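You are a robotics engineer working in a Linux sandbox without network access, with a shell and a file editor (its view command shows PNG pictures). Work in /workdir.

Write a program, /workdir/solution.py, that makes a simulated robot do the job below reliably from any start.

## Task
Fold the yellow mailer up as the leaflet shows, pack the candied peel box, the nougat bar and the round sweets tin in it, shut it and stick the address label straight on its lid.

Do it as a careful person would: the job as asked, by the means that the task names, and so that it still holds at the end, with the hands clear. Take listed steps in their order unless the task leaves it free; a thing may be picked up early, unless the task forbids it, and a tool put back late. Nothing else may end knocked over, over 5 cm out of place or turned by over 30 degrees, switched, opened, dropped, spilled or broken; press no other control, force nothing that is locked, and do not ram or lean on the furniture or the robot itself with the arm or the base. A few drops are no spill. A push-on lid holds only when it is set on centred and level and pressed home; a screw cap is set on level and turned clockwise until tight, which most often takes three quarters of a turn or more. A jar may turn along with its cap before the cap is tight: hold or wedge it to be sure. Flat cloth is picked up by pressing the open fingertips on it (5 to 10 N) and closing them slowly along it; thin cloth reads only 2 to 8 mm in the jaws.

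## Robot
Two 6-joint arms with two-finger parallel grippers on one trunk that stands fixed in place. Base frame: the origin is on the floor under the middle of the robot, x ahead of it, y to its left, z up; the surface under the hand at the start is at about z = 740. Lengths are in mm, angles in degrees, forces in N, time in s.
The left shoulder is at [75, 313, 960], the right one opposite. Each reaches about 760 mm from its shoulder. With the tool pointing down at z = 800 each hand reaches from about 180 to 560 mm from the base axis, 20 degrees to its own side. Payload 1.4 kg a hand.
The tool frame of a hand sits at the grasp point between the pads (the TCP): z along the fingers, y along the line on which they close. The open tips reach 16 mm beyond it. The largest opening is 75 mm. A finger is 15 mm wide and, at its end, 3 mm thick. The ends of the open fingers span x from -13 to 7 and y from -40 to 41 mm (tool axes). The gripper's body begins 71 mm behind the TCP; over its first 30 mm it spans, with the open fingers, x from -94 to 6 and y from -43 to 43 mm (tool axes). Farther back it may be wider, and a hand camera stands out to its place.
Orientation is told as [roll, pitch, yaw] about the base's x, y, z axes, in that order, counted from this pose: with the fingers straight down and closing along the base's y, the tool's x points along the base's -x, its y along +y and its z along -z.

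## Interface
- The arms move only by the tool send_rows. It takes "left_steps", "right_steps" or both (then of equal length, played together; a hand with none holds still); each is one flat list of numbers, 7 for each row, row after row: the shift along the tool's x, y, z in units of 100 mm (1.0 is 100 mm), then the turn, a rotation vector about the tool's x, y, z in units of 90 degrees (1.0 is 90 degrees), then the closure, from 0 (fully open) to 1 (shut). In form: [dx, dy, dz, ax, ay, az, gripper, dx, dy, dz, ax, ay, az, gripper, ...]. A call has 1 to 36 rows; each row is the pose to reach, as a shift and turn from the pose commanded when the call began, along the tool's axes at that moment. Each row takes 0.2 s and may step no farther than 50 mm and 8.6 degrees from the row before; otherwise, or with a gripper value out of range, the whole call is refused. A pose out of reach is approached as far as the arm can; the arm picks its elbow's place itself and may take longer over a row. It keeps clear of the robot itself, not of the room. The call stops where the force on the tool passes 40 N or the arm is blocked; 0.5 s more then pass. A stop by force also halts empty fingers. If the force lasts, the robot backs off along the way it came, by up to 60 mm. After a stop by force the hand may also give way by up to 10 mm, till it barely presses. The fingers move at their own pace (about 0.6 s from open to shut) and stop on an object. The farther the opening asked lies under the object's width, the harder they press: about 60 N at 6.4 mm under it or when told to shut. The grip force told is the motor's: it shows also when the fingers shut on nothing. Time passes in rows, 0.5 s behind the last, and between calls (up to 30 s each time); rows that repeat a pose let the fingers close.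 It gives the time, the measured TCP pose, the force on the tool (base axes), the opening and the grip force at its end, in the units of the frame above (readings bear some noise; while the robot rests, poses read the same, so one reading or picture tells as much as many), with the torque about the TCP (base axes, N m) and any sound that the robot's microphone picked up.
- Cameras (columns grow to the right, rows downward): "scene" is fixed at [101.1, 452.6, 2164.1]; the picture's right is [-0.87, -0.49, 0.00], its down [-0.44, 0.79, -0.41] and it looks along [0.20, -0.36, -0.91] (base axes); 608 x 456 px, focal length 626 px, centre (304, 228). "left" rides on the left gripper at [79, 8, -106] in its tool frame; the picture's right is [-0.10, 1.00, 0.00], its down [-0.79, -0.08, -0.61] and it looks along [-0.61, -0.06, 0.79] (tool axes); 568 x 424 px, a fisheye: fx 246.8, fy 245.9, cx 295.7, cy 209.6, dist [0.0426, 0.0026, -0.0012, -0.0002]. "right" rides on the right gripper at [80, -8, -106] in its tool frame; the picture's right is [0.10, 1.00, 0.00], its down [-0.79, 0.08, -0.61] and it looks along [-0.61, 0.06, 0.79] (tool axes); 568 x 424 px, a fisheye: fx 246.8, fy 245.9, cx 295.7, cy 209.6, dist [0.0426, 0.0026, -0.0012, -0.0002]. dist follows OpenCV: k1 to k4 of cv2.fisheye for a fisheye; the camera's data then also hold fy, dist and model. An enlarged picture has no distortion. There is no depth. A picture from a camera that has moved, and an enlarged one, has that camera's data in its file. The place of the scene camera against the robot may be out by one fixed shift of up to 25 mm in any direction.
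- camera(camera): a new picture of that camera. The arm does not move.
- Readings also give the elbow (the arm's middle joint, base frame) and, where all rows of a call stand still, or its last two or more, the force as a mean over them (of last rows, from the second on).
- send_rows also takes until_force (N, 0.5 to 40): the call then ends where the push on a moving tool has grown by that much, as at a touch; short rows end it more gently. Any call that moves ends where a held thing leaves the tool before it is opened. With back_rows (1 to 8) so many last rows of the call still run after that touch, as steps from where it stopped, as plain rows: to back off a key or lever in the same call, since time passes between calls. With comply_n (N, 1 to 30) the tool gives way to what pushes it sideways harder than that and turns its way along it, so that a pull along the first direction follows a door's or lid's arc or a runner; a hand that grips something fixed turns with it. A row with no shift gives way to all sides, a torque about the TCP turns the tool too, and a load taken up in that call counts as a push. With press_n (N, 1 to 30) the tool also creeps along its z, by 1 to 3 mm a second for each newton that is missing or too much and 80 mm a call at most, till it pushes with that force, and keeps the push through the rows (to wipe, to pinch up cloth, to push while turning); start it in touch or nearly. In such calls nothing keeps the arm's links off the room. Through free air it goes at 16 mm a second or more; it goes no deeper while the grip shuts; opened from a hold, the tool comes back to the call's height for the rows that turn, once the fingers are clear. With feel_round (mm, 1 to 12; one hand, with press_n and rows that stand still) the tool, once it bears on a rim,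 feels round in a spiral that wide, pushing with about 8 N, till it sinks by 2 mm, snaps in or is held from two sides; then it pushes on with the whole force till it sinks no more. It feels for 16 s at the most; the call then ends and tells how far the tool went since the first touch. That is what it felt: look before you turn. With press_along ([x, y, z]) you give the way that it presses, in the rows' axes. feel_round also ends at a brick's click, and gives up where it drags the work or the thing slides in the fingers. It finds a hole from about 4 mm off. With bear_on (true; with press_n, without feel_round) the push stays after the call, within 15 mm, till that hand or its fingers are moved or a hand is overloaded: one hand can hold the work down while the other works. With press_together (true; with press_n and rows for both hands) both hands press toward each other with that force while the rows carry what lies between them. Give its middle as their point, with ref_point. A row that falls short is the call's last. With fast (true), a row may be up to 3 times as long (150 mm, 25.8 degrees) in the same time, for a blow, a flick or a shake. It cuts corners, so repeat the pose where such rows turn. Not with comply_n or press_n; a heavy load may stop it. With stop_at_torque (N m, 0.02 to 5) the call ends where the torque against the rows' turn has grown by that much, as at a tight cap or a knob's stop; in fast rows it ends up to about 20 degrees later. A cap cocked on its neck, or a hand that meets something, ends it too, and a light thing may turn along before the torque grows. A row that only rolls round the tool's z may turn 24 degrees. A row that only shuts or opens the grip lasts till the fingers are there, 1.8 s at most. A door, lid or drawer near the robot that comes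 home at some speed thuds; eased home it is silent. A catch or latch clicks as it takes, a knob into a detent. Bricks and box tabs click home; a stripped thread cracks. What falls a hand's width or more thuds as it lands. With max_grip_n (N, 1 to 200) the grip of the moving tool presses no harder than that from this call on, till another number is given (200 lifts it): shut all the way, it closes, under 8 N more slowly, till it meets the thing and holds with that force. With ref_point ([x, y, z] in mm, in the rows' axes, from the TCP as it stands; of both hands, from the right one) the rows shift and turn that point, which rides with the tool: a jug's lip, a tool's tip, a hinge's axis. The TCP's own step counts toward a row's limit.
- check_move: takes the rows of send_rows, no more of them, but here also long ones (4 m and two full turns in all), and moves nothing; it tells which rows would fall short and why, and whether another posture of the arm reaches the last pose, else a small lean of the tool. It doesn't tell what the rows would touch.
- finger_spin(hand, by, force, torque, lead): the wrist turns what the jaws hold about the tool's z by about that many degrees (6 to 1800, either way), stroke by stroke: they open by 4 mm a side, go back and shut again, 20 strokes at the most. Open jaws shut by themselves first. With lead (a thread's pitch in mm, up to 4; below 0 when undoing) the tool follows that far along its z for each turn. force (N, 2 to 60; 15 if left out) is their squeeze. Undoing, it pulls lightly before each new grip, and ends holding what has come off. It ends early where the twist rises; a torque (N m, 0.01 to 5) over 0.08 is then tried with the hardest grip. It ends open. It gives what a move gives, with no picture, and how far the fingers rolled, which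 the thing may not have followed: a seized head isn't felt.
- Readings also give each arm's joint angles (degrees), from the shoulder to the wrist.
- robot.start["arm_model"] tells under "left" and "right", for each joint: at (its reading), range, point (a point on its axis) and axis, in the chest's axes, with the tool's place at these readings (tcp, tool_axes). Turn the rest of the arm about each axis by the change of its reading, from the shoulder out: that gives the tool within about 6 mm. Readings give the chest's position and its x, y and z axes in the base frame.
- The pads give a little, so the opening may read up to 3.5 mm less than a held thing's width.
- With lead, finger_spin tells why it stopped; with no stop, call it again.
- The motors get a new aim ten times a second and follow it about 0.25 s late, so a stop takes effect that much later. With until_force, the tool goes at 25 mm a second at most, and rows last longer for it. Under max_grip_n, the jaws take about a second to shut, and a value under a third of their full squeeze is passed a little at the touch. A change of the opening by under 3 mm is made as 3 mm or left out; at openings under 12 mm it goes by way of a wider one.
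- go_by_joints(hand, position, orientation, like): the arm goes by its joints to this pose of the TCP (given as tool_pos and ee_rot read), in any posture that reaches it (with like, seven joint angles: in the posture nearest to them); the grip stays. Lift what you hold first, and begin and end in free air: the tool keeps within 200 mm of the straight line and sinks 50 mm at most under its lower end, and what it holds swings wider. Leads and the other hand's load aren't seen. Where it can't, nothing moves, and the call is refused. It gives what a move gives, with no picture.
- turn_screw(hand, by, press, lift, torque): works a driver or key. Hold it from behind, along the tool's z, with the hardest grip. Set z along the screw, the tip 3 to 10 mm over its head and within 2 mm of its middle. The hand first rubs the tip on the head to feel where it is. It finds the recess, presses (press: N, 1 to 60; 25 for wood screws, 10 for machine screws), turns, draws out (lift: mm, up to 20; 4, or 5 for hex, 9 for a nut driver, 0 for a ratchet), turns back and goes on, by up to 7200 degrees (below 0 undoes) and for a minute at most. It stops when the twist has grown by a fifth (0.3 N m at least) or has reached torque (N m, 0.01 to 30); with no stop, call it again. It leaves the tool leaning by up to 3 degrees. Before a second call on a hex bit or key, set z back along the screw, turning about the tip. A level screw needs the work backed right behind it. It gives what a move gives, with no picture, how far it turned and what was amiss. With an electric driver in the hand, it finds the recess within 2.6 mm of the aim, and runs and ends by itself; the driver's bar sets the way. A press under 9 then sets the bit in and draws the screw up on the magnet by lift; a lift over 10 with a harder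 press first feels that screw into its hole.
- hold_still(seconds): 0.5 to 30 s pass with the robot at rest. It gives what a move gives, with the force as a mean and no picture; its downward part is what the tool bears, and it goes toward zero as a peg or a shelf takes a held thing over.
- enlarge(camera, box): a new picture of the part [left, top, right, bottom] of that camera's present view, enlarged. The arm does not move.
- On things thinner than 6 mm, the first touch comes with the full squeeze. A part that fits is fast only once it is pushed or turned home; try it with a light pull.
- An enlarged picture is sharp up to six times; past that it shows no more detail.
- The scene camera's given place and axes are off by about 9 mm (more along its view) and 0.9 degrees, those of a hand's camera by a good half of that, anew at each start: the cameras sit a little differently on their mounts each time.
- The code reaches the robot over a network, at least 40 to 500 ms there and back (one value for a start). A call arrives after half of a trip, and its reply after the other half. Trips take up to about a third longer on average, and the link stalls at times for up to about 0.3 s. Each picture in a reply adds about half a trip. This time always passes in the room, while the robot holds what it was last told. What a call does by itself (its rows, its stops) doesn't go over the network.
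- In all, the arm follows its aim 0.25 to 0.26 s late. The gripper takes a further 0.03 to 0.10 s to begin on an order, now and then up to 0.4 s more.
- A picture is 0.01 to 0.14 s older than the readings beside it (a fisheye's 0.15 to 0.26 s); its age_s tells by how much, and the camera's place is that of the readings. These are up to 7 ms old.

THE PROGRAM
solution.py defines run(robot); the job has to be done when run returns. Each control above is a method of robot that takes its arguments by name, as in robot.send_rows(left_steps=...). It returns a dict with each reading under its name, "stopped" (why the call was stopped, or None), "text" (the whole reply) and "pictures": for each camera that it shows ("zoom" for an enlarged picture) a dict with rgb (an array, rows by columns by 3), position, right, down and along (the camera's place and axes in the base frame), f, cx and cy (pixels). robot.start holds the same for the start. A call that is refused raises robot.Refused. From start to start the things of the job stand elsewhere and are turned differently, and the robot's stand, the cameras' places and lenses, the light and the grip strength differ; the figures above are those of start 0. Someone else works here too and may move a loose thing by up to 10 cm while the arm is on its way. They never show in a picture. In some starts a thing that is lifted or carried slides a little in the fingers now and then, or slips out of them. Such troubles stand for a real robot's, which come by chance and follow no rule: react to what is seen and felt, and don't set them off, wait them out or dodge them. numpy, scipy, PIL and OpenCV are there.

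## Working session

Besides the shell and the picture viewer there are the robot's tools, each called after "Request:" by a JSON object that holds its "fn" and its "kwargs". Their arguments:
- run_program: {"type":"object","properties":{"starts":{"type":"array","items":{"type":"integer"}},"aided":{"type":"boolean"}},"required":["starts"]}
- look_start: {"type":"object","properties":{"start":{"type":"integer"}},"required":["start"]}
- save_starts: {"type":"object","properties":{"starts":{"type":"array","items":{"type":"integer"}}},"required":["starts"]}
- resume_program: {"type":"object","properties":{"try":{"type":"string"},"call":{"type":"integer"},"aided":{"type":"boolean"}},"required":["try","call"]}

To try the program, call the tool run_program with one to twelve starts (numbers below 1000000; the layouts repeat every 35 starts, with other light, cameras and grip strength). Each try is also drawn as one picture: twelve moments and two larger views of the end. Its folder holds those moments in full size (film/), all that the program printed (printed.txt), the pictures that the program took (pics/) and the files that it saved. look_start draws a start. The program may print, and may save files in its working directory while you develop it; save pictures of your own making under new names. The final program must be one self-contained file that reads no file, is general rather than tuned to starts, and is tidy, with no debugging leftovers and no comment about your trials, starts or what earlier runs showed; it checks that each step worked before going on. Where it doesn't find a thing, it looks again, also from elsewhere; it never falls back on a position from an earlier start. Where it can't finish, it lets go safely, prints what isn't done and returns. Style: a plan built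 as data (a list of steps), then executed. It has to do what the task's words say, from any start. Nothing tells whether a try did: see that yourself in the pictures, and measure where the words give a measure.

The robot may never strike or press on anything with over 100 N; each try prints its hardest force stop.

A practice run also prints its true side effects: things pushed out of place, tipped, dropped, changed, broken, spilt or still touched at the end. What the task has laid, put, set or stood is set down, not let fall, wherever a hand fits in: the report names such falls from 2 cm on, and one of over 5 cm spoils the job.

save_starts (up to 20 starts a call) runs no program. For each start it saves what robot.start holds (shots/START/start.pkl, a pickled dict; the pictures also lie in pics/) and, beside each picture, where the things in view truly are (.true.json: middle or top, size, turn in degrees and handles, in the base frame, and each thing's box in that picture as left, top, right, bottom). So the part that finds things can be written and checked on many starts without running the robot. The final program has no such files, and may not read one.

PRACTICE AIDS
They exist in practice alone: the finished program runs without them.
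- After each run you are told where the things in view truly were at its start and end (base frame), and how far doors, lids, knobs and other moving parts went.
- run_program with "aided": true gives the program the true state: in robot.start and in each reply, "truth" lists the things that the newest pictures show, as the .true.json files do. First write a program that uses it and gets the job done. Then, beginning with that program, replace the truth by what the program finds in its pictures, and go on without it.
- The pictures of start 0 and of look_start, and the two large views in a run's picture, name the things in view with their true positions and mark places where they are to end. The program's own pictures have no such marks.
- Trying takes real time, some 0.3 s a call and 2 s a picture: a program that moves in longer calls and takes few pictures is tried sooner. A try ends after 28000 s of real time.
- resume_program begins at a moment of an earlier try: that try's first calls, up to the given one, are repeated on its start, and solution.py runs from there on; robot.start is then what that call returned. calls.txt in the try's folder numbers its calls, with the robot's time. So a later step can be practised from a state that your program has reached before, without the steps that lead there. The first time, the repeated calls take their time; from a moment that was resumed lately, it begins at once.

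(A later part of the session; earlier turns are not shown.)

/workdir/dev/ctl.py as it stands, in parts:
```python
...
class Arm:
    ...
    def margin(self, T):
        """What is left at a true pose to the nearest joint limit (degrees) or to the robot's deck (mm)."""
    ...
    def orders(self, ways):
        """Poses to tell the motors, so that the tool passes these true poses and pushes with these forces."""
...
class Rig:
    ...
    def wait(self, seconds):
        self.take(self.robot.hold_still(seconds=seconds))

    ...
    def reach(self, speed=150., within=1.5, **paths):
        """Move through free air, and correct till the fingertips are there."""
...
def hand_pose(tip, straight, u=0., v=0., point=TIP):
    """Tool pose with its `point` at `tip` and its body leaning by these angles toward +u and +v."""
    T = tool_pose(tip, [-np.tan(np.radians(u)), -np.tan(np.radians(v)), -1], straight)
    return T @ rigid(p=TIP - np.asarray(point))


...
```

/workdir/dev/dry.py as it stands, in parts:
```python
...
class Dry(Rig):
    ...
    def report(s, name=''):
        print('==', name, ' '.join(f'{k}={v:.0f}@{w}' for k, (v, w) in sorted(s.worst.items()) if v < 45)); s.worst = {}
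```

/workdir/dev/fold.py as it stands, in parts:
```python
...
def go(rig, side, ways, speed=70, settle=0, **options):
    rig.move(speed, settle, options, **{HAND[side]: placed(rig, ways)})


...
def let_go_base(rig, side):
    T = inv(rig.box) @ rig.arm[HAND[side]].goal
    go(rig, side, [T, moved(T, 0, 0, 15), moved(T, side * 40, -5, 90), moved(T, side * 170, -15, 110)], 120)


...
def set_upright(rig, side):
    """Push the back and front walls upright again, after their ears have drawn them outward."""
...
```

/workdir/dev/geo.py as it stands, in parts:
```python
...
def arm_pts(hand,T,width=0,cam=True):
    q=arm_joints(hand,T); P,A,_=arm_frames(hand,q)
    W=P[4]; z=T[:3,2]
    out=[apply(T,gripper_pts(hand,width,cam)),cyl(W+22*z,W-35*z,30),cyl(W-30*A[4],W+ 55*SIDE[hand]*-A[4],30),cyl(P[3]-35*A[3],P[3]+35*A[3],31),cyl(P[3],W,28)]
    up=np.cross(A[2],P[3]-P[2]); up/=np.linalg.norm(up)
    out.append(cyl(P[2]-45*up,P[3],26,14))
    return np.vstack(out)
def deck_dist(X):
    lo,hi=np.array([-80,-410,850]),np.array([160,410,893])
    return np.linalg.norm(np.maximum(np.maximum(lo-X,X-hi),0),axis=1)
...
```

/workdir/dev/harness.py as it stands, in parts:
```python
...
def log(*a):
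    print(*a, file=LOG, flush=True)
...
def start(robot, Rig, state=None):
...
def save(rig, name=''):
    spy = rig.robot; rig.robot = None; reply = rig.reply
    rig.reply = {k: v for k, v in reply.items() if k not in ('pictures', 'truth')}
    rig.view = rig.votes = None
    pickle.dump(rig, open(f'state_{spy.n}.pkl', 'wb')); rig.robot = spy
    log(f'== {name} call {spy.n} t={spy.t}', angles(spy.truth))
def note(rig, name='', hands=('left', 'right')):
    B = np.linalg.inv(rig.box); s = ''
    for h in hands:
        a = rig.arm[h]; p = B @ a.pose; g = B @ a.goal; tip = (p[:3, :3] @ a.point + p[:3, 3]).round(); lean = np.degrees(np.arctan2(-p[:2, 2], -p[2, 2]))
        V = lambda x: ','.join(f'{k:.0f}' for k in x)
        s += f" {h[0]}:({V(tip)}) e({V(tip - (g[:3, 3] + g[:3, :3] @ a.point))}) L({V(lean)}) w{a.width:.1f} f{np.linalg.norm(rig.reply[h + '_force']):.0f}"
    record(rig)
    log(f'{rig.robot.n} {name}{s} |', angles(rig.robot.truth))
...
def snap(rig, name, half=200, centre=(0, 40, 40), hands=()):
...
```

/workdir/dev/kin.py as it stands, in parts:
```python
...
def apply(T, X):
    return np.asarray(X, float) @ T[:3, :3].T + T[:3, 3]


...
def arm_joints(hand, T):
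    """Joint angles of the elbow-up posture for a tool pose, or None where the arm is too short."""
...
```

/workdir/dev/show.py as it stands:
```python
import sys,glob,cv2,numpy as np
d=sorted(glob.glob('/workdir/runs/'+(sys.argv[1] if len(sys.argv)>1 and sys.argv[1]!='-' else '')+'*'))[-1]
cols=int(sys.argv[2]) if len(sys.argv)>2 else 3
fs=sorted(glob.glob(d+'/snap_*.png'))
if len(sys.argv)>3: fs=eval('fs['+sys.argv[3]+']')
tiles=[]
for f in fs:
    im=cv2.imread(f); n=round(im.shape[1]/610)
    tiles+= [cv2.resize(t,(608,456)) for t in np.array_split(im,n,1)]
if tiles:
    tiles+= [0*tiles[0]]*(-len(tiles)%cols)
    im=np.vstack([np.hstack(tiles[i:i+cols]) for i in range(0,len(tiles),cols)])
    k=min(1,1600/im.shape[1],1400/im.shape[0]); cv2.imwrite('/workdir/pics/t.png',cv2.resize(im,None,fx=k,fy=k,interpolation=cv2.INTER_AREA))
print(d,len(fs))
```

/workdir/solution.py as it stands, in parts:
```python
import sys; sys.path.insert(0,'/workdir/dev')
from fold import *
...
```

```bash
cd /workdir && ls runs | tail -5; ls runs/036*; cat runs/036*/log.txt | cut -c1-260; echo; cat runs/037*/log.txt | cut -c1-260; echo; cat runs/038*/log.txt | cut -c1-700
```

```text
034_start14
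035_start14
036_start14
037_start14
038_start14
calls.txt
data.pkl
film
film.png
log.txt
pics
printed.txt
snap_0163.png
snap_0182.png
snap_0185.png
snap_0188.png
solution.py
state_163.pkl
state_173.pkl
state_185.pkl
state_188.pkl
157 B upright l:(-66,67,92) e(0,10,-8) L(-49,1) w0.0 f4 | B=87 F=70 box=407,-55,-87,t0 lW=9.2 lbe=85 lfe=94 lid=-2.3
158 off l:(-203,-21,97) e(2,-1,-3) L(-49,5) w0.0 f3 | B=80 F=70 box=407,-55,-87,t0 lI=16
161 F upright l:(-53,-57,57) e(2,-1,2) L(-28,-14) w0.0 f3 | B=80 F=92 box=407,-55,-87,t0 lbe=85 lfe=94
162 off l:(-215,-56,101) e(0,4,1) L(-27,-15) w0.0 f2 | B=80 F=83 box=407,-55,-87,t0 lI=16
163 SEE up (205, 307) 0.2s x=398.8 y=-56.6 yaw=-87.7 F=86.4 B=78.1 | B=80 F=83 box=407,-55,-87,t0 lI=16
==  call 163 t=465.6 B=80 F=83 box=407,-55,-87,t0 lI=16
169 roll l:(-130,-2,111) e(3,2,6) L(-46,-30) w30.0 f3 | B=80 F=83 box=407,-55,-87,t0 lI=40 lO=57 lT=10 lfe=94
170 roll l:(-66,-2,65) e(1,2,4) L(-26,-30) w59.7 f3 | B=80 F=82 box=407,-55,-87,t0 lI=83 lO=91 lT=14 lbe=97 lfe=100
171 roll l:(-72,-2,38) e(3,2,4) L(-7,-30) w38.6 f3 | B=80 F=82 box=407,-55,-87,t0 lI=134 lO=90 lT=10 lbe=90 lfe=91
   !172 send_rows stopped in row 3 (left hand): the held thing left the tool; the commanded pose is now the measured one []
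173 roll l:(-79,-2,36) e(1,0,0) L(-1,-31) w21.8 f1 | B=80 F=82 box=407,-55,-87,t0 lI=125 lO=90 lT=38 lbe=90 lfe=90
==  call 173 t=490.1 B=80 F=82 box=407,-55,-87,t0 lI=125 lO=90 lT=38 lbe=90 lfe=90
   !174 send_rows stopped in row 3 (left hand): the held thing left the tool; the commanded pose is now the measured one []
175 down 26 1 l:(-83,1,28) e(1,1,1) L(-0,-31) w13.3 f2 | B=80 F=82 box=407,-55,-87,t0 lI=121 lO=90 lT=53 lbe=90 lfe=90
176 down 18 3 l:(-82,1,18) e(3,-2,-0) L(-0,-31) w13.3 f4 | B=80 F=82 box=407,-55,-87,t0 lI=121 lO=90 lT=55 lbe=90 lfe=90
177 down 12 8 l:(-81,2,16) e(4,-3,4) L(-1,-31) w13.3 f13 | B=80 F=82 box=407,-55,-87,t0 lI=120 lO=90 lT=56 lbe=90 lfe=90
   !178 send_rows stopped in row 4 (left hand): the held thing left the tool; the commanded pose is now the measured one []
179 down 10 16 l:(-83,-1,15) e(0,0,1) L(-0,-30) w13.3 f4 | B=80 F=82 box=407,-55,-87,t0 lI=119 lO=90 lT=58 lbe=90 lfe=90
180 down 10 25 l:(-81,1,12) e(4,-4,2) L(-1,-31) w12.9 f31 | B=80 F=82 box=407,-55,-87,t0 lI=116 lO=90 lT=61 lbe=90 lfe=90
182 down l:(-81,1,12) e(4,-4,2) L(-1,-31) w12.9 f31 r:(48,4,2) e(-3,-1,1) L(36,-6) w29.6 f29 | B=80 F=82 box=407,-55,-87,t0 lI=115 lO=90 lT=62 lbe=90 lfe=90
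185 pinch l:(-82,2,16) e(3,-3,6) L(-1,-31) w8.6 f22 r:(48,4,2) e(-3,-1,1) L(36,-6) w29.6 f31 | B=81 F=82 box=407,-55,-87,t0 lI=116 lO=90 lT=64 lbe=90 lfe=90
==  call 185 t=508.1 B=81 F=82 box=407,-55,-87,t0 lI=116 lO=90 lT=64 lbe=90 lfe=90
188 open l:(-83,1,14) e(2,-4,-6) L(-1,-30) w35.9 f3 r:(48,4,2) e(-3,-1,1) L(36,-6) w29.6 f33 | B=81 F=82 box=407,-55,-87,t0 lI=105 lO=89 lT=62 lbe=89 lfe=89
==  call 188 t=512.0 B=81 F=82 box=407,-55,-87,t0 lI=105 lO=89 lT=62 lbe=89 lfe=89

186 f22 g13 s0 l:(-81,-0,11) e(2,-3,-1) L(-1,-30) w12.5 f26 | B=81 F=82 box=407,-55,-87,t0 lI=111 lO=90 lT=66 lbe=90 lfe=90
187 f22 g17 s0 l:(-78,1,16) e(5,-2,4) L(-1,-30) w16.4 f21 | B=81 F=82 box=407,-55,-87,t0 lI=105 lO=90 lT=69 lbe=89 lfe=89
188 f28 g17 s0 l:(-78,1,13) e(5,-2,1) L(-1,-30) w16.4 f26 | B=81 F=82 box=407,-55,-87,t0 lI=104 lO=90 lT=70 lbe=89 lfe=89
189 f28 g17 s5 l:(-78,2,16) e(5,-1,4) L(-1,-30) w16.8 f27 | B=81 F=82 box=407,-55,-87,t0 lI=102 lO=90 lT=71 lbe=89 lfe=89
190 f28 g21 s9 l:(-76,2,17) e(7,-1,5) L(-2,-31) w21.4 f26 | B=81 F=82 box=407,-55,-87,t0 lI=97 lO=89 lT=73 lbe=89 lfe=89
   !191 send_rows stopped in row 4 (left hand): the held thing left the tool; the commanded pose is now the measured one []
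   !193 send_rows None ["left hand out of reach, approached as far as the arm can: row 8 (row 8: the arm would meet the robot's body; short by 33.0 mm and 7.0 degrees)"]
193 f28 g21 s-5 l:(-86,-10,0) e(0,0,-0) L(-0,-28) w20.3 f33 | B=81 F=82 box=407,-55,-87,t0 lI=94 lO=89 lT=77 lbe=89 lfe=89
   !194 send_rows None ["left hand out of reach, approached as far as the arm can: row 1 (row 1: the arm would meet the robot's body; short by 9.0 mm and 1.0 degrees)"]
194 f28 g17 s0 l:(-86,-10,0) e(0,0,-0) L(-0,-28) w20.3 f33 | B=81 F=82 box=407,-55,-87,t0 lI=94 lO=89 lT=77 lbe=89 lfe=89
   !195 send_rows None ["left hand out of reach, approached as far as the arm can: row 1 (row 1: the arm would meet the robot's body; short by 8.0 mm and 1.0 degrees)"]
195 pinch20 l:(-86,-10,0) e(0,0,-0) L(-0,-28) w19.1 f35 | B=81 F=82 box=407,-55,-87,t0 lI=94 lO=89 lT=76 lbe=90 lfe=89
   !196 send_rows None ["left hand out of reach, approached as far as the arm can: row 1 (row 1: the arm would meet the robot's body; short by 7.0 mm and 1.0 degrees)"]
196 pinch l:(-91,-11,1) e(-0,-0,0) L(1,-27) w8.6 f33 | B=82 F=82 box=407,-55,-87,t0 lI=110 lO=90 lT=70 lbe=90 lfe=90
==  call 196 t=527.6 B=82 F=82 box=407,-55,-87,t0 lI=110 lO=90 lT=70 lbe=90 lfe=90
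199 open l:(-81,-11,5) e(2,-14,-19) L(-1,-26) w35.1 f23 r:(48,4,3) e(-3,-1,2) L(36,-7) w29.6 f31 | B=82 F=82 box=407,-55,-87,t0 lI=109 lO=90 lT=70 lbe=90 lfe=90
==  call 199 t=530.3 B=82 F=82 box=407,-55,-87,t0 lI=109 lO=90 lT=70 lbe=90 lfe=90

200 z40 l:(-86,-15,5) e(-3,-18,-35) L(1,-25) w35.1 f16 | B=82 F=82 box=407,-55,-87,t0 lI=109 lO=90 lT=70 lfe=90
201 z60 l:(-101,-27,6) e(-18,-30,-54) L(5,-22) w36.3 f10 | B=82 F=82 box=407,-55,-87,t0 lI=113 lO=90 lT=67 lfe=90
202 z100 l:(-103,-36,17) e(-20,-39,-83) L(7,-18) w36.3 f4 | B=82 F=81 box=406,-54,-86,t0 lI=114 lO=90 lT=66 lfe=90
{'name': 'yellow mailer', 'centre': [406.0, -54.0, 741.0], 'size': [176.0, 108.0, 3.0], 'yaw': -86.0, 'tilt': 0, 'foot_top_z': [740.0, 743.0]}
{'name': 'yellow mailer left front ear', 'centre': [365.0, 28.0, 780.0], 'handles': [[383.0, 29.0, 779.0]], 'moves': 'turns', 'axis': [0.16, 0.01, -0.99], 'pivot': [341.0, 26.0, 778.0], 'now': 89.6, 'shut_open': [90.0, 0.0]}
{'name': 'yellow mailer left outer wall', 'centre': [400.0, 34.0, 778.0], 'moves': 'turns', 'axis': [1.0, 0.07, 0.0], 'pivot': [400.0, 34.0, 741.0], 'now': 90.0, 'shut_open': [90.0, 0.0]}
{'name': 'yellow mailer left inner wall', 'centre': [401.0, 27.0, 781.0], 'handles': [[401.0, 27.0, 753.0]], 'moves': 'turns', 'axis': [1.0, 0.07, 0.0], 'pivot': [401.0, 27.0, 817.0], 'now': 113.7, 'shut_open': [90.0, 0.0]}
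{'name': 'yellow mailer left wall top', 'centre': [400.0, 30.0, 816.0], 'moves': 'turns', 'axis': [1.0, 0.07, 0.0], 'pivot': [400.0, 34.0, 815.0], 'now': 66.2, 'shut_open': [90.0, 0.0]}
205 free l:(-96,-44,95) e(-36,-24,-25) L(10,-17) w35.9 f3 r:(48,3,3) e(-3,-2,2) L(36,-7) w29.6 f30 | B=80 F=81 box=407,-54,-87,t0 lI=72 lO=51 lT=40 lbe=85 lfe=87
==  call 205 t=541.1 B=80 F=81 box=407,-54,-87,t0 lI=72 lO=51 lT=40 lbe=85 lfe=87
```

```bash
cd /workdir && cat dev/kin.py dev/geo.py dev/plan.py | head -220; cat dev/vis.py
```

```text
import numpy as np, cv2
from scipy.spatial.transform import Rotation as Rot
from scipy.optimize import least_squares

DOWN = np.diag([-1., 1., -1.])
SIDE = {'left': -1, 'right': 1}
LIMITS = np.array([[-148, 173], [-88, 118], [2, 175], [-88, 88], [2, 178], [-118, 118]], float)


def rot(axis, degrees):
    axis = np.asarray(axis, float)
    return Rot.from_rotvec(axis / np.linalg.norm(axis) * degrees, degrees=True).as_matrix()


def rpy2R(rpy):
    return Rot.from_euler('xyz', rpy, degrees=True).as_matrix() @ DOWN


def R2rpy(R):
    return Rot.from_matrix(R @ DOWN).as_euler('xyz', degrees=True)


def rigid(R=np.eye(3), p=(0, 0, 0)):
    T = np.eye(4)
    T[:3, :3], T[:3, 3] = R, p
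    return T


def twist(x):
    """Rigid motion from a shift (mm) and a rotation vector (degrees)."""
    return rigid(Rot.from_rotvec(np.radians(x[3:6])).as_matrix(), x[:3])


def untwist(T):
    return np.r_[T[:3, 3], Rot.from_matrix(T[:3, :3]).as_rotvec(degrees=True)]


def apply(T, X):
    return np.asarray(X, float) @ T[:3, :3].T + T[:3, 3]


inv = np.linalg.inv


def arm_frames(hand, q):
    """Points and axes of the six joints, and the tool's pose, in the base frame."""
    s = SIDE[hand]
    points = np.array([[60, 0, 0], [80, 0, 0], [80, 0, 264], [20, 0, 509], [20, 0, 583], [20, 0, 583.]]) + [0, -300 * s, 960]
    axes = np.array([[0, 0, s], [0, 1, 0], [0, 1, 0], [0, 1, 0], [s, 0, 0], [0, 1, 0.]])
    T, P, A = np.eye(4), [], []
    for p, a, angle in zip(points, axes, np.radians(q)):
        P.append(apply(T, p))
        A.append(T[:3, :3] @ a)
        R = cv2.Rodrigues(a * angle)[0]
        T = T @ rigid(R, p - R @ p)
    tool = rigid(np.array([[1, 0, 0], [0, 0, s], [0, -s, 0.]]), [64, -133.7 * s, 1543])
    return np.array(P), np.array(A), T @ tool


def arm_joints(hand, T):
    """Joint angles of the elbow-up posture for a tool pose, or None where the arm is too short."""
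    s = SIDE[hand]
    wrist = apply(T, [-44, 0, -166.3]) - [60, -300 * s, 960]
    heading = np.arctan2(wrist[1], wrist[0])
    out, across = np.array([np.cos(heading), np.sin(heading), 0]), np.array([-np.sin(heading), np.cos(heading), 0])
    z = T[:3, 2]
    pitch = np.arctan2(z @ out, z[2])
    if pitch < -0.5:
        pitch += 2 * np.pi
    q5 = np.arccos(np.clip(s * (z @ across), -1, 1))
    r, h = wrist @ out - 20 - 74 * np.sin(pitch), wrist[2] - 74 * np.cos(pitch)
    upper, fore, crank = 264., np.hypot(245, 60), np.arctan2(60, 245)
    c = (r * r + h * h - upper ** 2 - fore ** 2) / (2 * upper * fore)
    if abs(c) > 1:
        return None
    bend = np.arccos(c)
    q2 = np.arctan2(r, h) - np.arctan2(fore * np.sin(bend), upper + fore * np.cos(bend))
    q3 = bend + crank
    q = np.degrees([s * heading, q2, q3, pitch - q2 - q3, q5, 0])
    R = arm_frames(hand, q)[2][:3, :3].T @ T[:3, :3]
    q[5] = s * np.degrees(np.arctan2(R[1, 0], R[0, 0]))
    return q


def joint_margin(hand, T):
    q = arm_joints(hand, T)
    return -99. if q is None else float(np.min(np.minimum(q - LIMITS[:, 0], LIMITS[:, 1] - q)))
"""Dev only: surface points of the gripper and wrist, card panels, clearances."""
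from ctl import *
from scipy.spatial import cKDTree, ConvexHull
def finger_pts(width):
    P=[]
    for d in np.r_[0:70:3,76]:
        z=16-d; xl=np.interp(d,[0,48,67,76],[-6,-56,-95,-95]); t=np.interp(d,[0,10,28,45,68,76],[2.2,4,8,14,25,27])
        for x in np.linspace(xl,6,int((6-xl)/4)+2):
            for s in (-1,1):
                P+=[(x,s*width/2,z),(x,s*(width/2+t),z)]
                if x in (xl,6): P+=[(x,s*(width/2+k*t),z) for k in (.25,.5,.75)]
    return np.array(P)
def boxpts(lo,hi,step=7):
    ax=[np.linspace(a,b,int((b-a)/step)+2) for a,b in zip(lo,hi)]
    G=np.stack(np.meshgrid(*ax),-1).reshape(-1,3)
    return G[((G==lo)|(G==hi)).any(1)]
def cyl(a,b,r,step=9):
    a,b=np.array(a,float),np.array(b,float); d=(b-a)/np.linalg.norm(b-a); e=np.cross(d,[.3,.5,.81]); e/=np.linalg.norm(e); f=np.cross(d,e)
    ring=[np.cos(t)*e+np.sin(t)*f for t in np.linspace(0,6.283,int(6.283*r/step)+2)]
    return np.array([a+(b-a)*s+r*q for s in np.linspace(0,1,int(np.linalg.norm(b-a)/step)+2) for q in ring]+[c+r*k*q for c in (a,b) for k in (.3,.65) for q in ring[::2]])
_c={}
def gripper_pts(hand,width,cam=True):
    k=(hand,round(width),cam)
    if k not in _c:
        s=SIDE[hand]; w=max(43,width/2+27)
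        P=[finger_pts(width),boxpts([-95,-w,-68],[6,w,-60]),boxpts([-95,-43,-88],[6,43,-68]),cyl([-44,0,-88],[-44,0,-145],29)]
        if cam: P+=[cyl([-15,0,-123],[80,-8*s,-123],6),boxpts([72,-8*s-14,-132],[102,-8*s+14,-102])]
        _c[k]=np.vstack(P)
    return _c[k]
def arm_pts(hand,T,width=0,cam=True):
    q=arm_joints(hand,T); P,A,_=arm_frames(hand,q)
    W=P[4]; z=T[:3,2]
    out=[apply(T,gripper_pts(hand,width,cam)),cyl(W+22*z,W-35*z,30),cyl(W-30*A[4],W+ 55*SIDE[hand]*-A[4],30),cyl(P[3]-35*A[3],P[3]+35*A[3],31),cyl(P[3],W,28)]
    up=np.cross(A[2],P[3]-P[2]); up/=np.linalg.norm(up)
    out.append(cyl(P[2]-45*up,P[3],26,14))
    return np.vstack(out)
def deck_dist(X):
    lo,hi=np.array([-80,-410,850]),np.array([160,410,893])
    return np.linalg.norm(np.maximum(np.maximum(lo-X,X-hi),0),axis=1)
def arms_dist(A,B):
    d,i=cKDTree(A).query(B); k=d.argmin(); return d[k],i[k],k
"""Dev only: articulated mailer, clearances of hand poses (given in the mailer's frame), drawings."""
from geo import *
import pickle
np.set_printoptions(suppress=True,precision=1,linewidth=200)
def panels(a):
    """a: dict of hinge angles -> {name: (T, polygon)}; polygon in flat coordinates, T takes flat (u,v,z) to the folded frame."""
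    def hinge(p,axis,ang):
        R=rot(axis,ang); p=np.array([*p,1.5]); return rigid(R,p-R@p)
    g=lambda k:a.get(k,0); out={}
    rect=lambda u0,u1,v0,v1:np.array([(u0,v0),(u1,v0),(u1,v1),(u0,v1)],float)
    out['base']=(np.eye(4),rect(-88.3,88.3,-54,54))
    F=hinge((0,-54),(-1,0,0),g('F')); Bk=hinge((0,54),(1,0,0),g('B')); L=Bk@hinge((0,127),(1,0,0),g('lid'))
    out['F']=(F,rect(-84.9,84.9,-126.3,-54)); out['B']=(Bk,rect(-84.9,84.9,54,126.8)); out['lid']=(L,rect(-76.6,76.6,127,229.6))
    out['tuck']=(L@hinge((0,229.6),(1,0,0),g('tuck')),np.array([(-71.8,229.6),(71.8,229.6),(71.8,274),(65.5,290.5),(49,296),(-49,296),(-65.5,290.5),(-71.8,274)]))
    ear=np.array([(84.9,56.5),(130.5,56.5),(134.4,60.5),(134.4,108.5),(109.5,122.8),(84.9,124.5)])
    wing=np.array([(76.6,129),(88,130.5),(99,135),(110,142),(125,156),(140,173),(140,201.5),(76.6,223.5)])
    for s,n in ((1,'r'),(-1,'l')):
        ax=(0,-s,0); m=np.array([s,1])
        out[n+'fe']=(F@hinge((s*84.9,0),ax,g(n+'fe')),ear*[s,-1]); out[n+'be']=(Bk@hinge((s*84.9,0),ax,g(n+'be')),ear*m)
        out[n+'W']=(L@hinge((s*76.6,0),ax,g(n+'W')),wing*m)
        O=hinge((s*88.3,0),ax,g(n+'O')); T=O@hinge((s*161.3,0),ax,g(n+'T')); I=T@hinge((s*168.2,0),ax,g(n+'I'))
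        out[n+'O']=(O,rect(88.3,161.3,-54.8,54.8)*m); out[n+'T']=(T,rect(161.3,168.2,-51,51)*m); out[n+'I']=(I,np.array([(168.2,-51),(238,-48),(238,48),(168.2,51)])*m)
    return out
def panel_dist(T,poly,X):
    """distance of points to a panel (3 thick)"""
    Y=apply(inv(T),X); P=Y[:,:2]; d=np.full(len(P),1e9); sg=[]
    for a,b in zip(poly,np.roll(poly,-1,0)):
        e=b-a; t=np.clip((P-a)@e/(e@e),0,1); d=np.minimum(d,np.linalg.norm(P-a-t[:,None]*e,axis=1)); sg.append(e[0]*(P-a)[:,1]-e[1]*(P-a)[:,0])
    sg=np.array(sg); d[(sg>=0).all(0)|(sg<=0).all(0)]=0
    return np.hypot(d,np.abs(Y[:,2]-1.5))-1.5
class Fake(Arm):
    def __init__(s,hand):
        s.hand=hand; s.offset=np.zeros(6); s.flex=np.zeros(6); s.play=0; s.slack=0; s.heading=np.zeros(6)
def ordered(hand,T,F):
    q=arm_joints(hand,T); P,A,_=arm_frames(hand,q)
    return arm_frames(hand,q+np.sum(np.cross(apply(T,TIP)-P,F)*A,1)*1e-3/STIFFNESS)[2]
BOXES=[(312,138),(340,60),(339,13),(364,-58),(426,-100),(444,-46),(435,34),(391,70)]
def check(name,boxes=BOXES,angles=None,near=12,**hands):
    """hands: left=(T, width, force) in the mailer's frame"""
    rows=[]
    for b in boxes:
        B=flat_pose(b[0],b[1],b[2] if len(b)>2 else -90); pts={}; cmd={}; r={}
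        for h,(T,w,*f) in hands.items():
            W=B@T; r['m'+h[0]]=Fake(h).margin(W)
            if r['m'+h[0]]<-50: continue
            pts[h]=arm_pts(h,W,w); r['deck'+h[0]]=deck_dist(pts[h]).min(); r['q3'+h[0]]=-arm_joints(h,W)[2]
            C=ordered(h,W,B[:3,:3]@np.array(f[0],float)) if f else W
            cmd[h]=arm_pts(h,C,w) if arm_joints(h,C) is not None else pts[h]
        if len(pts)==2: r['arms']=arms_dist(*pts.values())[0]; r['cmd']=arms_dist(*cmd.values())[0]
        rows.append(r)
    keys=sorted({k for r in rows for k in r})
    s=name+': '+' '.join(f"{k}={min(r.get(k,99) for r in rows):.0f}@{int(np.argmin([r.get(k,99) for r in rows]))}" for k in keys)
    for h,(T,w,*f) in hands.items():
        X=apply(T,gripper_pts(h,w)); body=X[np.linalg.norm(X-apply(T,TIP),axis=1)>w/2+20]
        s+=f' | {h[0]} low={X[:,2].min():.0f},{body[:,2].min():.0f}'
        if angles is not None:
            for n,(P,poly) in panels(angles).items():
                d=panel_dist(P,poly,X)
                if d.min()<near and n!='base': s+=f' {n}:{d.min():.0f}({apply(inv(T),X[d.argmin()])[2]:.0f})'
    print(s)
def draw(angles,box=(400,0),**hands):
    """three views: from the robot, from the right, from above"""
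    ims=[]; B=flat_pose(*box,-90)
    for ax,lo,hi in (((0,2),(-300,-10),(300,290)),((1,2),(-240,-10),(200,290)),((0,1),(-300,-160),(300,140))):
        im=np.full((hi[1]-lo[1],hi[0]-lo[0],3),255,np.uint8)
        px=lambda X:np.c_[X[:,ax[0]]-lo[0],hi[1]-X[:,ax[1]]].astype(int)
        for (h,(T,w,*f)),col in zip(hands.items(),((200,120,60),(60,60,220))):
            X=apply(inv(B),arm_pts(h,B@T,w)) if arm_joints(h,B@T) is not None else apply(T,gripper_pts(h,w))
            for p in px(X): cv2.circle(im,tuple(map(int,p)),0,col,-1)
        for n,(P,poly) in panels(angles).items():
            cv2.polylines(im,[px(apply(P,np.c_[poly,np.full(len(poly),1.5)]))],True,(0,130,0),1)
        ims.append(im)
    return np.hstack(ims)
def sheet(ims): cv2.imwrite('/workdir/pics/t.png',np.vstack(ims))
def finger(T0,w,toward):
    """tool point of the fingertip that lies toward this direction"""
    return np.array([0,np.sign(T0[:3,1]@np.array(toward,float))*w/2,16])
from kin import *

CARD = 2.7          # thickness of the card


class View:
    """A picture with its camera; `pose` takes camera axes (right, down, along) to the base frame."""

    def __init__(self, picture):
        self.rgb = picture['rgb']
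        R = Rot.from_matrix(np.array([picture['right'], picture['down'], picture['along']]).T).as_matrix()
        self.told = rigid(R, picture['position'])
        self.pose = self.told.copy()
        self.f = np.array([picture['f'], picture.get('fy', picture['f'])])
        self.centre = np.array([picture['cx'], picture['cy']]) - 0.5
        self.dist = picture.get('dist')
        smooth = cv2.GaussianBlur(self.rgb.astype(np.float32), (0, 0), 0.7)
        r, g, b = smooth[..., 0], smooth[..., 1], smooth[..., 2]
        self.bright = np.maximum(r, g)
        self.yellow = (g - b) / (r + g + b + 30) * 3

    def project(self, X, pose=None):
        pose = self.pose if pose is None else pose
        c = (np.asarray(X, float) - pose[:3, 3]) @ pose[:3, :3]
        if self.dist is None:
            return c[..., :2] / c[..., 2:] * self.f + self.centre
        r = np.hypot(c[..., 0], c[..., 1]) + 1e-9
        t = np.minimum(np.arctan2(r, c[..., 2]), 1.6)
        k = self.dist
        d = t * (1 + t ** 2 * (k[0] + t ** 2 * (k[1] + t ** 2 * (k[2] + t ** 2 * k[3]))))
        return c[..., :2] * (d / r)[..., None] * self.f + self.centre

    def sample(self, image, px, outside=0):
        px = np.asarray(px, np.float32)
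        flat = px.reshape(px.shape[0], -1, 2)
        out = cv2.remap(image, flat[..., 0], flat[..., 1], cv2.INTER_LINEAR, borderValue=outside)
        return out.reshape(px.shape[:-1] + image.shape[2:])


HALF = [(0, -115.5), (7.5, -118.5), (11, -126.3), (84.9, -126.3), (84.9, -124.5), (109.5, -122.5), (134.4, -108.5), (134.4, -60.5),
        (130.5, -56.5), (86, -56.5), (86, -54.5), (93, -54.8), (161.3, -54.8), (161.3, -51), (237.9, -48), (237.9, 48), (161.3, 51),
        (161.3, 54.8), (93, 54.8), (86, 54.5), (86, 56.5), (130.5, 56.5), (134.4, 60.5), (134.4, 108.5), (109.5, 122.8), (84.9, 124.5), (84.9, 126.8),
        (76.6, 126.8), (76.6, 129), (88, 130.5), (99, 135), (110, 142), (125, 156), (140, 173), (140, 201.5), (76.6, 223.5), (76.6, 229.6),
        (71.8, 229.6), (71.8, 274), (70, 284), (65.5, 290.5), (58, 294.8), (49, 296), (0, 296)]
OUTLINE = np.array(HALF + [(-u, v) for u, v in HALF[-2:0:-1]])


def edge_samples(polygon, step=5., shortest=10.):
    """Points along a counter-clockwise polygon's longer sides, with their outward normals."""
    points, normals, ids = [], [], []
    for i, (a, b) in enumerate(zip(polygon, np.roll(polygon, -1, 0))):
        length = np.linalg.norm(b - a)
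        if length >= shortest:
            d = (b - a) / length
            for t in np.linspace(3, length - 3, int(length / step)):
                points.append(a + t * d)
                normals.append([d[1], -d[0]])
                ids.append(i)
    return np.array(points), np.array(normals), np.array(ids)


def blank_samples():
    p, n, ids = edge_samples(OUTLINE)
    slit = (np.abs(np.abs(p[:, 1]) - 55.5) < 3) & (np.abs(p[:, 0]) < 138)
    tab = (np.abs(p[:, 0]) > 237) & (np.abs(np.abs(p[:, 1]) - 28) < 13)
    keep = ~slit & ~tab
    return np.c_[p[keep], np.full(keep.sum(), CARD)], np.c_[n[keep], np.zeros(keep.sum())], ids[keep]


def find_edges(view, pose, X, N, reach):
    """Where yellow ends near each model point: pixels, image normals and which were found."""
    px = view.project(X, pose)
    along = view.project(X + np.cross([0, 0, 1.], N), pose) - px
    n = np.c_[along[:, 1], -along[:, 0]]
    n /= np.linalg.norm(n, axis=1, keepdims=True) + 1e-9
    n *= np.sign(np.sum(n * (view.project(X + N, pose) - px), 1, keepdims=True))
    ts = np.arange(-reach - 3, reach + 3.01, 0.5)
    line = px[:, None] + ts[None, :, None] * n[:, None]
    y, v = view.sample(view.yellow, line), view.sample(view.bright, line)
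    drop = (y[:, 4:-8] - y[:, 8:-4]) * (np.minimum(v[:, :-12], v[:, 12:]) > 0.45 * v[:, :-12].clip(90))
    k = np.argmax(drop, 1).clip(1, drop.shape[1] - 2)
    i = np.arange(len(k))
    a, b, c = drop[i, k - 1], drop[i, k], drop[i, k + 1]
    t = ts[k + 6] + 0.5 * np.clip((a - c) / (2 * np.minimum(a - 2 * b + c, -1e-6)), -1, 1)
    return px + t[:, None] * n, n, (b > 0.1) & (b >= np.maximum(a, c))


def fit_camera(view, T, reaches=(20, 10, 5, 3, 2)):
    """Camera pose that lays the flat blank at T over its picture."""
    X, N, _ = blank_samples()
    X, N = apply(T, X), N @ T[:3, :3].T
    pose = view.pose
    for reach in reaches:
        px, n, ok = find_edges(view, pose, X, N, reach)
        def errors(x):
            return np.r_[np.sum((view.project(X[ok], pose @ twist(x)) - px[ok]) * n[ok], 1), x * 0.003]
        fit = least_squares(errors, np.zeros(6), loss='cauchy', f_scale=reach / 5, x_scale=[1, 1, 1, .2, .2, .2])
        pose = pose @ twist(fit.x)
    return pose, fit.fun[:-6], ok


TABLE = 740.


def flat_pose(x, y, yaw, z=TABLE):
    return rigid(rot([0, 0, 1], yaw), [x, y, z])


def top_view(view, image, T, half, step):
    """The picture as seen from straight above on the plane z = 0 of T; rows run along v, columns along u."""
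    uu, vv = np.meshgrid(np.arange(-half[0], half[0] + 1e-6, step), np.arange(-half[1], half[1] + 1e-6, step))
    return view.sample(image, view.project(apply(T, np.stack([uu, vv, 0 * uu], -1))))


def find_blank(view):
    """Pose of the flat blank by its outline, and how well it matches (0 to 1)."""
    step, half, size = 5., 650, 330
    field = top_view(view, view.yellow * (view.bright > 60), flat_pose(400, 0, 0, TABLE + CARD), (half, half), step)
    field = np.clip(field, np.percentile(field[field > 0], 60), None).astype(np.float32)
    best = (-1, None)
    for yaw in range(0, 360, 3):
        shape = np.zeros((int(2 * size / step) + 1,) * 2, np.float32)
        corners = (OUTLINE @ rot([0, 0, 1], yaw)[:2, :2].T + size) / step
        cv2.fillPoly(shape, [np.round(corners * 16).astype(np.int32)], 1, shift=4)
        rim = cv2.dilate(shape, np.ones((11, 11))) - shape
        score = cv2.matchTemplate(field, shape / shape.sum() - rim / rim.sum(), cv2.TM_CCORR)
        _, top, _, (i, j) = cv2.minMaxLoc(score)
        if top > best[0]:
            best = (top, flat_pose(400 - half + size + i * step, -half + size + j * step, yaw))
    return best[1], best[0]


def fingertips(view, tool, width):
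    """The two fingertips in a hand camera's picture: model points (tool axes) and their pixels."""
    tips = np.array([[6, s * (width / 2 + 1), 16] for s in (-1, 1)])
    guess = view.project(apply(tool, tips))
    up = np.array([guess[1, 1] - guess[0, 1], guess[0, 0] - guess[1, 0]])
    up /= np.linalg.norm(up)
    dark = (view.bright < 0.42 * np.percentile(view.bright, 75)).astype(np.uint8)
    core = cv2.morphologyEx(dark, cv2.MORPH_OPEN, np.ones((7, 7)))
    count, labels = cv2.connectedComponents(core)
    found = []
    for tip, px in zip(tips, guess):
        i, j = np.round(view.project(apply(tool, tip + [-8, 0, -22]))).astype(int)
        near = labels[max(j - 40, 0):j + 40, max(i - 60, 0):i + 60]
        if not near.any():
            return None
        finger = (labels == np.bincount(near[near > 0]).argmax()).astype(np.uint8)
        pts = np.argwhere(cv2.dilate(finger, np.ones((5, 5))) & dark)[:, ::-1].astype(float)
        height = pts @ up
        end = pts[height > height.max() - 3].mean(0)
        found.append(end + up * (height.max() - end @ up))
    found = np.array(found)
    return (tips, found) if np.abs(found - guess).max() < 70 else None
```

```bash
cd /workdir && cat runs/036*/solution.py
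cat > /tmp/a.py <<'E'
import sys; sys.path.insert(0,'/workdir/dev')
from dry import *
from fold import *
PALM=np.array([6,0,-60.])
for (x,y) in ((400,-57),(400,60),(400,130)):
  for lean in (-30,-25,-20):
    r=Dry(x,y); a=r.arm['left']; a.point=PALM
    T=r.box@hand_pose([-84,-42,78],[0,-1,0],0,lean,PALM)
    a.q=arm_joints('left',T)
    out=[]
    for f in (0,25,35):
        C=a.orders([Way(T,np.array([0,0,-f]))])[0]
        out.append((round(a.margin(C)),round(deck_dist(arm_pts('left',C,12)).min()),(C[:3,3]-T[:3,3]).round()))
    print(x,y,lean,apply(inv(r.box)@T,TIP).round(),out)
r=Dry(400,-57,near=8,B=85,F=85,lO=90,lT=60,lI=120,lfe=90,lbe=90)
r.arm['left'].goal=r.box@hand_pose([-84,-42,82],[0,-1,0],0,-25,PALM); r.arm['left'].gap=11
r.arm['right'].goal=r.box@hand_pose([50,4,1],[1,0,0],35,-7,[6,0,16]);r.arm['right'].gap=30
let_go_base(r,1); set_upright(r,1); r.report()
E
python3 /tmp/a.py
```

```text
import sys; sys.path.insert(0,'/workdir/dev')
from fold import *
from harness import *
def run(robot):
    rig=start(robot,Rig,('034',149))
    try:
        st=rig.mailer.state; st.update(lfe=90,lbe=85,F=70)
        let_go_base(rig,1); hold_base(rig,1)
        set_upright(rig,-1); st.update(F=84,B=80); seen(rig,'up',F=8,B=10); save(rig)
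        roll_side(rig,-1); save(rig)
        L=lambda z,v=-4,lean=-30: hand_pose([-84.9,v,z],[0,-1,0],0,lean)
        for z,v,f,g in ((26,0,1,15),(18,3,3,13),(12,5,8,13),(10,5,16,13),(10,5,25,13)):
            go(rig,-1,[Way(L(z,v,-31),(0,0,-f),g)],30,2); note(rig,f'down {z} {f}',['left'])
        snap(rig,'down',200,hands=['left'])
        go(rig,-1,[Way(L(10,5,-31),(0,0,-20),0)],30,6,max_grip_n=40); snap(rig,'pinch',200,hands=['left']); save(rig)
        go(rig,-1,[Way(L(20,5,-31),(0,0,0),36)],30,4,max_grip_n=200); snap(rig,'open',200,hands=['left']); save(rig)
    except Exception:
        log(traceback.format_exc())
400 -57 -30 [-84.   1.  15.] [(51, 81, array([ 0., -0.,  0.])), (47, 59, array([-58.,  52., -62.])), (45, 56, array([-84.,  74., -80.]))]
400 -57 -25 [-84.  -4.  12.] [(55, 81, array([ 0., -0., -0.])), (51, 59, array([-52.,  47., -59.])), (49, 56, array([-74.,  68., -77.]))]
400 -57 -20 [-84. -10.   9.] [(59, 83, array([-0., -0., -0.])), (55, 63, array([-44.,  43., -57.])), (53, 60, array([-64.,  62., -76.]))]
400 60 -30 [-84.   1.  15.] [(30, 81, array([0., 0., 0.])), (27, 42, array([-66.,  34., -47.])), (25, 31, array([-94.,  48., -60.]))]
400 60 -25 [-84.  -4.  12.] [(34, 81, array([ 0.,  0., -0.])), (31, 46, array([-58.,  30., -43.])), (29, 35, array([-82.,  43., -56.]))]
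400 60 -20 [-84. -10.   9.] [(38, 83, array([-0.,  0.,  0.])), (35, 53, array([-48.,  27., -41.])), (33, 43, array([-69.,  38., -54.]))]
400 130 -30 [-84.   1.  15.] [(23, 81, array([0., 0., 0.])), (19, 36, array([-71.,  20., -42.])), (18, 22, array([-101.,   29.,  -54.]))]
400 130 -25 [-84.  -4.  12.] [(27, 81, array([-0., -0.,  0.])), (23, 42, array([-61.,  18., -39.])), (22, 28, array([-87.,  25., -50.]))]
400 130 -20 [-84. -10.   9.] [(31, 83, array([-0.,  0., -0.])), (28, 51, array([-51.,  15., -36.])), (26, 39, array([-72.,  22., -47.]))]
set_upright:220 r-rW:-1[7-9/10]z-44 r-lid:-1[8-9/10]z1
set_upright:221 r-lid:7[0-0/12]z-23 r-rW:5[0-0/12]z-68
set_upright:224 r-F:-1[1-2/3]z-8
==  mr=13@set_upright:223
```

```bash
cd /workdir && cat > solution.py <<'E'
import sys; sys.path.insert(0,'/workdir/dev')
from fold import *
from harness import *
def run(robot):
    rig=start(robot,Rig,('036',173))
    try:
        arm=rig.arm['left']; PALM=np.array([6,0,-60.]); st=rig.mailer.state
        P=lambda z,lean=-27: hand_pose([-84.5,-41,z],[0,-1,0],0,lean,PALM)
        go(rig,-1,[Way(P(90),gap=15)],30,1); arm.point=PALM
        rig.reach(40,1.5,left=rig.box@P(84)); note(rig,'over',['left'])
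        def press(f,g,settle=3,**o):
            go(rig,-1,[Way(P(77),(0,0,-f),g)],30,settle,**o); note(rig,f'f{f} g{g}',['left'])
        for f,g in ((8,15),(18,15),(27,15),(27,12)): press(f,g)
        rig.wait(8); note(rig,'dwell',['left'])
        press(33,12); rig.wait(8); note(rig,'dwell',['left'])
        press(2,12); press(2,0,6,max_grip_n=6); save(rig)
        let_go_base(rig,1); st.update(B=81,F=83)
        set_upright(rig,1); snap(rig,'up',160,hands=['left']); save(rig)
        for f in (10,18,27,33): press(f,0)
        rig.wait(5); note(rig,'dwell',['left'])
        press(33,13,max_grip_n=200); save(rig)
        press(2,13); press(0,30)
        go(rig,-1,[P(110),P(150)],50,3); snap(rig,'free',160,hands=['left']); save(rig)
    except Exception:
        log(traceback.format_exc())
E
```

```text
(no output)
```

Request:
{"fn": "resume_program", "kwargs": {"try": "036_start14", "call": 173, "aided": true}}

```text
start 14: the program ran to its end; ended at 588 s after 38 calls; force stops 0; side effects: none; picture: runs/039_start14/film.png
truly, at the start (base frame, mm): yellow mailer middle [435.0, -54.0, 741.0], turned -87.0 degrees; candied peel box middle [536.0, 330.0, 757.0], turned -19.0 degrees; yellow mailer inside top [439.0, -54.0, 743.0], turned -87.0 degrees; nougat bar middle [556.0, 408.0, 757.0], turned -12.0 degrees; round sweets tin middle [516.0, 253.0, 757.0], turned -15.0 degrees; address label middle [438.0, -421.0, 815.0], turned -90.0 degrees; yellow mailer right front ear middle [352.0, -168.0, 741.0], turned to -0.0 degrees (shut 90.0, open 0.0); yellow mailer front wall middle [345.0, -59.0, 741.0], turned to 0.0 degrees (shut 90.0, open 0.0); yellow mailer right outer wall middle [442.0, -179.0, 741.0], turned to -0.0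 degrees (shut 90.0, open 0.0); yellow mailer right wall top middle [444.0, -219.0, 741.0], turned to 0.0 degrees (shut 90.0, open 0.0); yellow mailer left front ear middle [340.0, 50.0, 741.0], turned to -0.0 degrees (shut 90.0, open 0.0); yellow mailer right inner wall middle [446.0, -258.0, 741.0], turned to 0.0 degrees (shut 90.0, open 0.0); yellow mailer right back ear middle [530.0, -158.0, 741.0], turned to 0.0 degrees (shut 90.0, open 0.0); yellow mailer back wall middle [525.0, -49.0, 741.0], turned to -0.0 degrees (shut 90.0, open 0.0); yellow mailer left outer wall middle [428.0, 70.0, 741.0], turned to -0.0 degrees (shut 90.0, open 0.0); yellow mailer left wall top middle [426.0, 110.0, 741.0], turned to 0.0 degrees (shut 90.0, open 0.0)
truly, at the end (base frame, mm): yellow mailer middle [405.0, -49.0, 741.0], turned -88.0 degrees; candied peel box middle [536.0, 330.0, 757.0], turned -19.0 degrees; yellow mailer inside top [409.0, -49.0, 743.0], turned -88.0 degrees; nougat bar middle [556.0, 408.0, 757.0], turned -12.0 degrees; round sweets tin middle [516.0, 253.0, 757.0], turned -15.0 degrees; address label middle [438.0, -421.0, 815.0], turned -90.0 degrees; yellow mailer left wall top middle [402.0, 36.0, 814.0], turned to 93.1 degrees (shut 90.0, open 0.0); yellow mailer left inner wall middle [402.0, 32.0, 778.0], turned to 86.3 degrees (shut 90.0, open 0.0); yellow mailer left outer wall middle [401.0, 39.0, 778.0], turned to 89.6 degrees (shut 90.0, open 0.0); yellow mailer left front ear middle [371.0, 35.0, 777.0], turned to 89.5 degrees (shut 90.0, open 0.0); yellow mailer left lid wing middle [453.0, 57.0, 866.0], turned to 0.9 degrees (shut 90.0, open 0.0); yellow mailer front wall middle [351.0, -51.0, 778.0], turned to 89.7 degrees (shut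 90.0, open 0.0); yellow mailer lid middle [458.0, -47.0, 867.0], turned to 0.2 degrees (shut 90.0, open 0.0); yellow mailer right inner wall middle [413.0, -251.0, 754.0], turned to 19.5 degrees (shut 90.0, open 0.0); yellow mailer back wall middle [459.0, -47.0, 778.0], turned to 90.4 degrees (shut 90.0, open 0.0); yellow mailer right wall top middle [412.0, -214.0, 742.0], turned to 0.2 degrees (shut 90.0, open 0.0)
truly, parts that move: yellow mailer right front ear turns from 90 (shut) to 0 (open) degrees: -0 at the start, -1.2 to -0 on the way, -1.1 at the end; yellow mailer front wall turns from 90 (shut) to 0 (open) degrees: 0 at the start, 0 to 92.5 on the way, 89.7 at the end; yellow mailer right outer wall turns from 90 (shut) to 0 (open) degrees: -0 at the start, -0 to -0 on the way, 0 at the end; yellow mailer right wall top turns from 90 (shut) to 0 (open) degrees: 0 at the start, 0 to 0.5 on the way, 0.2 at the end; yellow mailer left front ear turns from 90 (shut) to 0 (open) degrees: -0 at the start, -0 to 99.8 on the way, 89.5 at the end; yellow mailer right inner wall turns from 90 (shut) to 0 (open) degrees: 0 at the start, 0 to 19.6 on the way, 19.5 at the end; yellow mailer right back ear turns from 90 (shut) to 0 (open) degrees: 0 at the start, -1 to 0 on the way, -0.9 at the end; yellow mailer back wall turns from 90 (shut) to 0 (open) degrees: -0 at the start, -0 to 90.4 on the way, 90.4 at the end
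```

```bash
cd /workdir && cat $(ls -d runs/* | tail -1)/log.txt | cut -c1-250; python3 dev/show.py - 1
```

```text
   !174 send_rows stopped in row 3 (left hand): the held thing left the tool; the commanded pose is now the measured one []
180 over l:(-83,-40,85) e(2,1,1) L(-0,-27) w13.3 f1 | B=80 F=82 box=407,-55,-87,t0 lI=120 lO=90 lT=55 lbe=90 lfe=90
181 f8 g15 l:(-83,-41,77) e(2,0,0) L(-0,-26) w16.4 f14 | B=80 F=82 box=407,-55,-87,t0 lI=118 lO=90 lT=58 lbe=90 lfe=90
182 f18 g15 l:(-82,-41,79) e(2,-0,2) L(-1,-27) w16.4 f17 | B=80 F=82 box=407,-55,-87,t0 lI=114 lO=90 lT=62 lbe=90 lfe=90
183 f27 g15 l:(-83,-41,79) e(2,0,2) L(-1,-27) w16.4 f23 | B=80 F=82 box=407,-55,-87,t0 lI=112 lO=90 lT=64 lbe=90 lfe=90
184 f27 g12 l:(-84,-41,79) e(0,-0,2) L(-0,-27) w12.5 f23 | B=81 F=82 box=407,-55,-87,t0 lI=114 lO=90 lT=66 lbe=90 lfe=90
   !185 hold_still None ['heard: click, click']
185 dwell l:(-83,-41,77) e(2,-0,0) L(-0,-27) w12.1 f22 | B=82 F=84 box=407,-55,-87,t0 lI=99 lO=90 lT=80 lbe=90 lfe=90
186 f33 g12 l:(-84,-42,74) e(0,-1,-3) L(-0,-26) w12.1 f27 | B=83 F=88 box=407,-55,-87,t0 lI=95 lO=90 lT=86 lbe=89 lfe=90
187 dwell l:(-84,-42,74) e(0,-1,-3) L(-0,-27) w12.1 f27 | B=87 F=88 box=407,-55,-87,t0 lI=90 lO=90 lT=90 lbe=90 lfe=90
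188 f2 g12 l:(-85,-42,75) e(-0,-1,-2) L(-0,-26) w12.1 f2 | B=87 F=88 box=407,-55,-87,t0 lI=90 lO=90 lT=89 lbe=90 lfe=90
189 f2 g0 l:(-84,-42,75) e(0,-1,-2) L(-0,-26) w9.4 f1 | B=87 F=88 box=407,-55,-87,t0 lI=91 lO=90 lT=89 lbe=90 lfe=90
==  call 189 t=534.1 B=87 F=88 box=407,-55,-87,t0 lI=91 lO=90 lT=89 lbe=90 lfe=90
192 B upright r:(70,52,82) e(4,-5,-18) L(49,6) w30.0 f5 | B=90 F=88 box=399,-53,-90,t0 lI=91 lO=90 lT=89 lbe=90 lfe=90
193 off r:(206,-28,92) e(1,-8,-8) L(50,7) w30.0 f3 | B=90 F=88 box=402,-52,-89,t0 lI=91 lO=90 lT=89 lbe=90 lfe=90 rI=20
197 F upright r:(53,-58,54) e(-2,-2,-1) L(28,-13) w0.0 f3 | B=90 F=90 box=406,-51,-86,t0 lI=91 lO=90 lT=89 lbe=90 lfe=90
198 off r:(215,-57,98) e(0,3,-2) L(27,-14) w0.0 f3 | B=90 F=90 box=406,-52,-86,t0 lI=91 lO=90 lT=89 lbe=90 lfe=90 rI=20
200 up l:(-87,-43,75) e(-2,-2,-2) L(1,-26) w9.4 f2 r:(215,-57,98) e(0,3,-2) L(27,-14) w0.0 f3 | B=90 F=90 box=406,-51,-86,t0 lI=91 lO=90 lT=89 lbe=90 lfe=90 rI=20
==  call 200 t=562.2 B=90 F=90 box=406,-51,-86,t0 lI=91 lO=90 lT=89 lbe=90 lfe=90 rI=20
201 f10 g0 l:(-86,-43,76) e(-2,-2,-1) L(0,-26) w9.4 f4 | B=90 F=90 box=405,-52,-87,t0 lI=91 lO=90 lT=89 lbe=90 lfe=90 rI=20
202 f18 g0 l:(-85,-42,77) e(-0,-1,0) L(0,-27) w9.4 f16 | B=90 F=90 box=405,-52,-87,t0 lI=91 lO=90 lT=89 lbe=90 lfe=90 rI=20
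203 f27 g0 l:(-85,-43,76) e(-0,-2,-1) L(0,-26) w9.4 f23 | B=90 F=90 box=405,-52,-87,t0 lI=91 lO=90 lT=90 lbe=90 lfe=90 rI=20
204 f33 g0 l:(-86,-43,74) e(-2,-2,-3) L(1,-26) w9.4 f27 | B=90 F=90 box=405,-52,-87,t0 lI=90 lO=90 lT=91 lbe=90 lfe=90 rI=20
205 dwell l:(-86,-43,74) e(-2,-2,-3) L(1,-26) w9.4 f28 | B=90 F=90 box=405,-52,-87,t0 lI=90 lO=90 lT=91 lbe=90 lfe=90 rI=20
206 f33 g13 l:(-88,-44,73) e(-4,-3,-4) L(1,-26) w13.7 f29 | B=90 F=90 box=405,-51,-87,t2 lI=86 lO=90 lT=94 lbe=90 lfe=90 rI=20
==  call 206 t=578.8 B=90 F=90 box=405,-51,-87,t2 lI=86 lO=90 lT=94 lbe=90 lfe=90 rI=20
207 f2 g13 l:(-88,-44,74) e(-4,-3,-3) L(1,-26) w13.3 f2 | B=90 F=90 box=405,-51,-87,t1 lI=86 lO=90 lT=93 lbe=90 lfe=90 rI=20
208 f0 g30 l:(-89,-43,74) e(-4,-2,-3) L(1,-26) w30.4 f2 | B=90 F=90 box=404,-50,-87,t0 lI=86 lO=90 lT=93 lbe=90 lfe=90 rI=20
211 free l:(-89,-44,141) e(-4,-3,-9) L(2,-25) w30.4 f1 r:(214,-60,97) e(-1,-0,-3) L(28,-13) w0.0 f2 | B=90 F=90 box=405,-49,-88,t0 lI=86 lO=90 lT=93 lbe=90 lfe=90 rI=20
==  call 211 t=586.7 B=90 F=90 box=405,-49,-88,t0 lI=86 lO=90 lT=93 lbe=90 lfe=90 rI=20
/workdir/runs/039_start14 2
```

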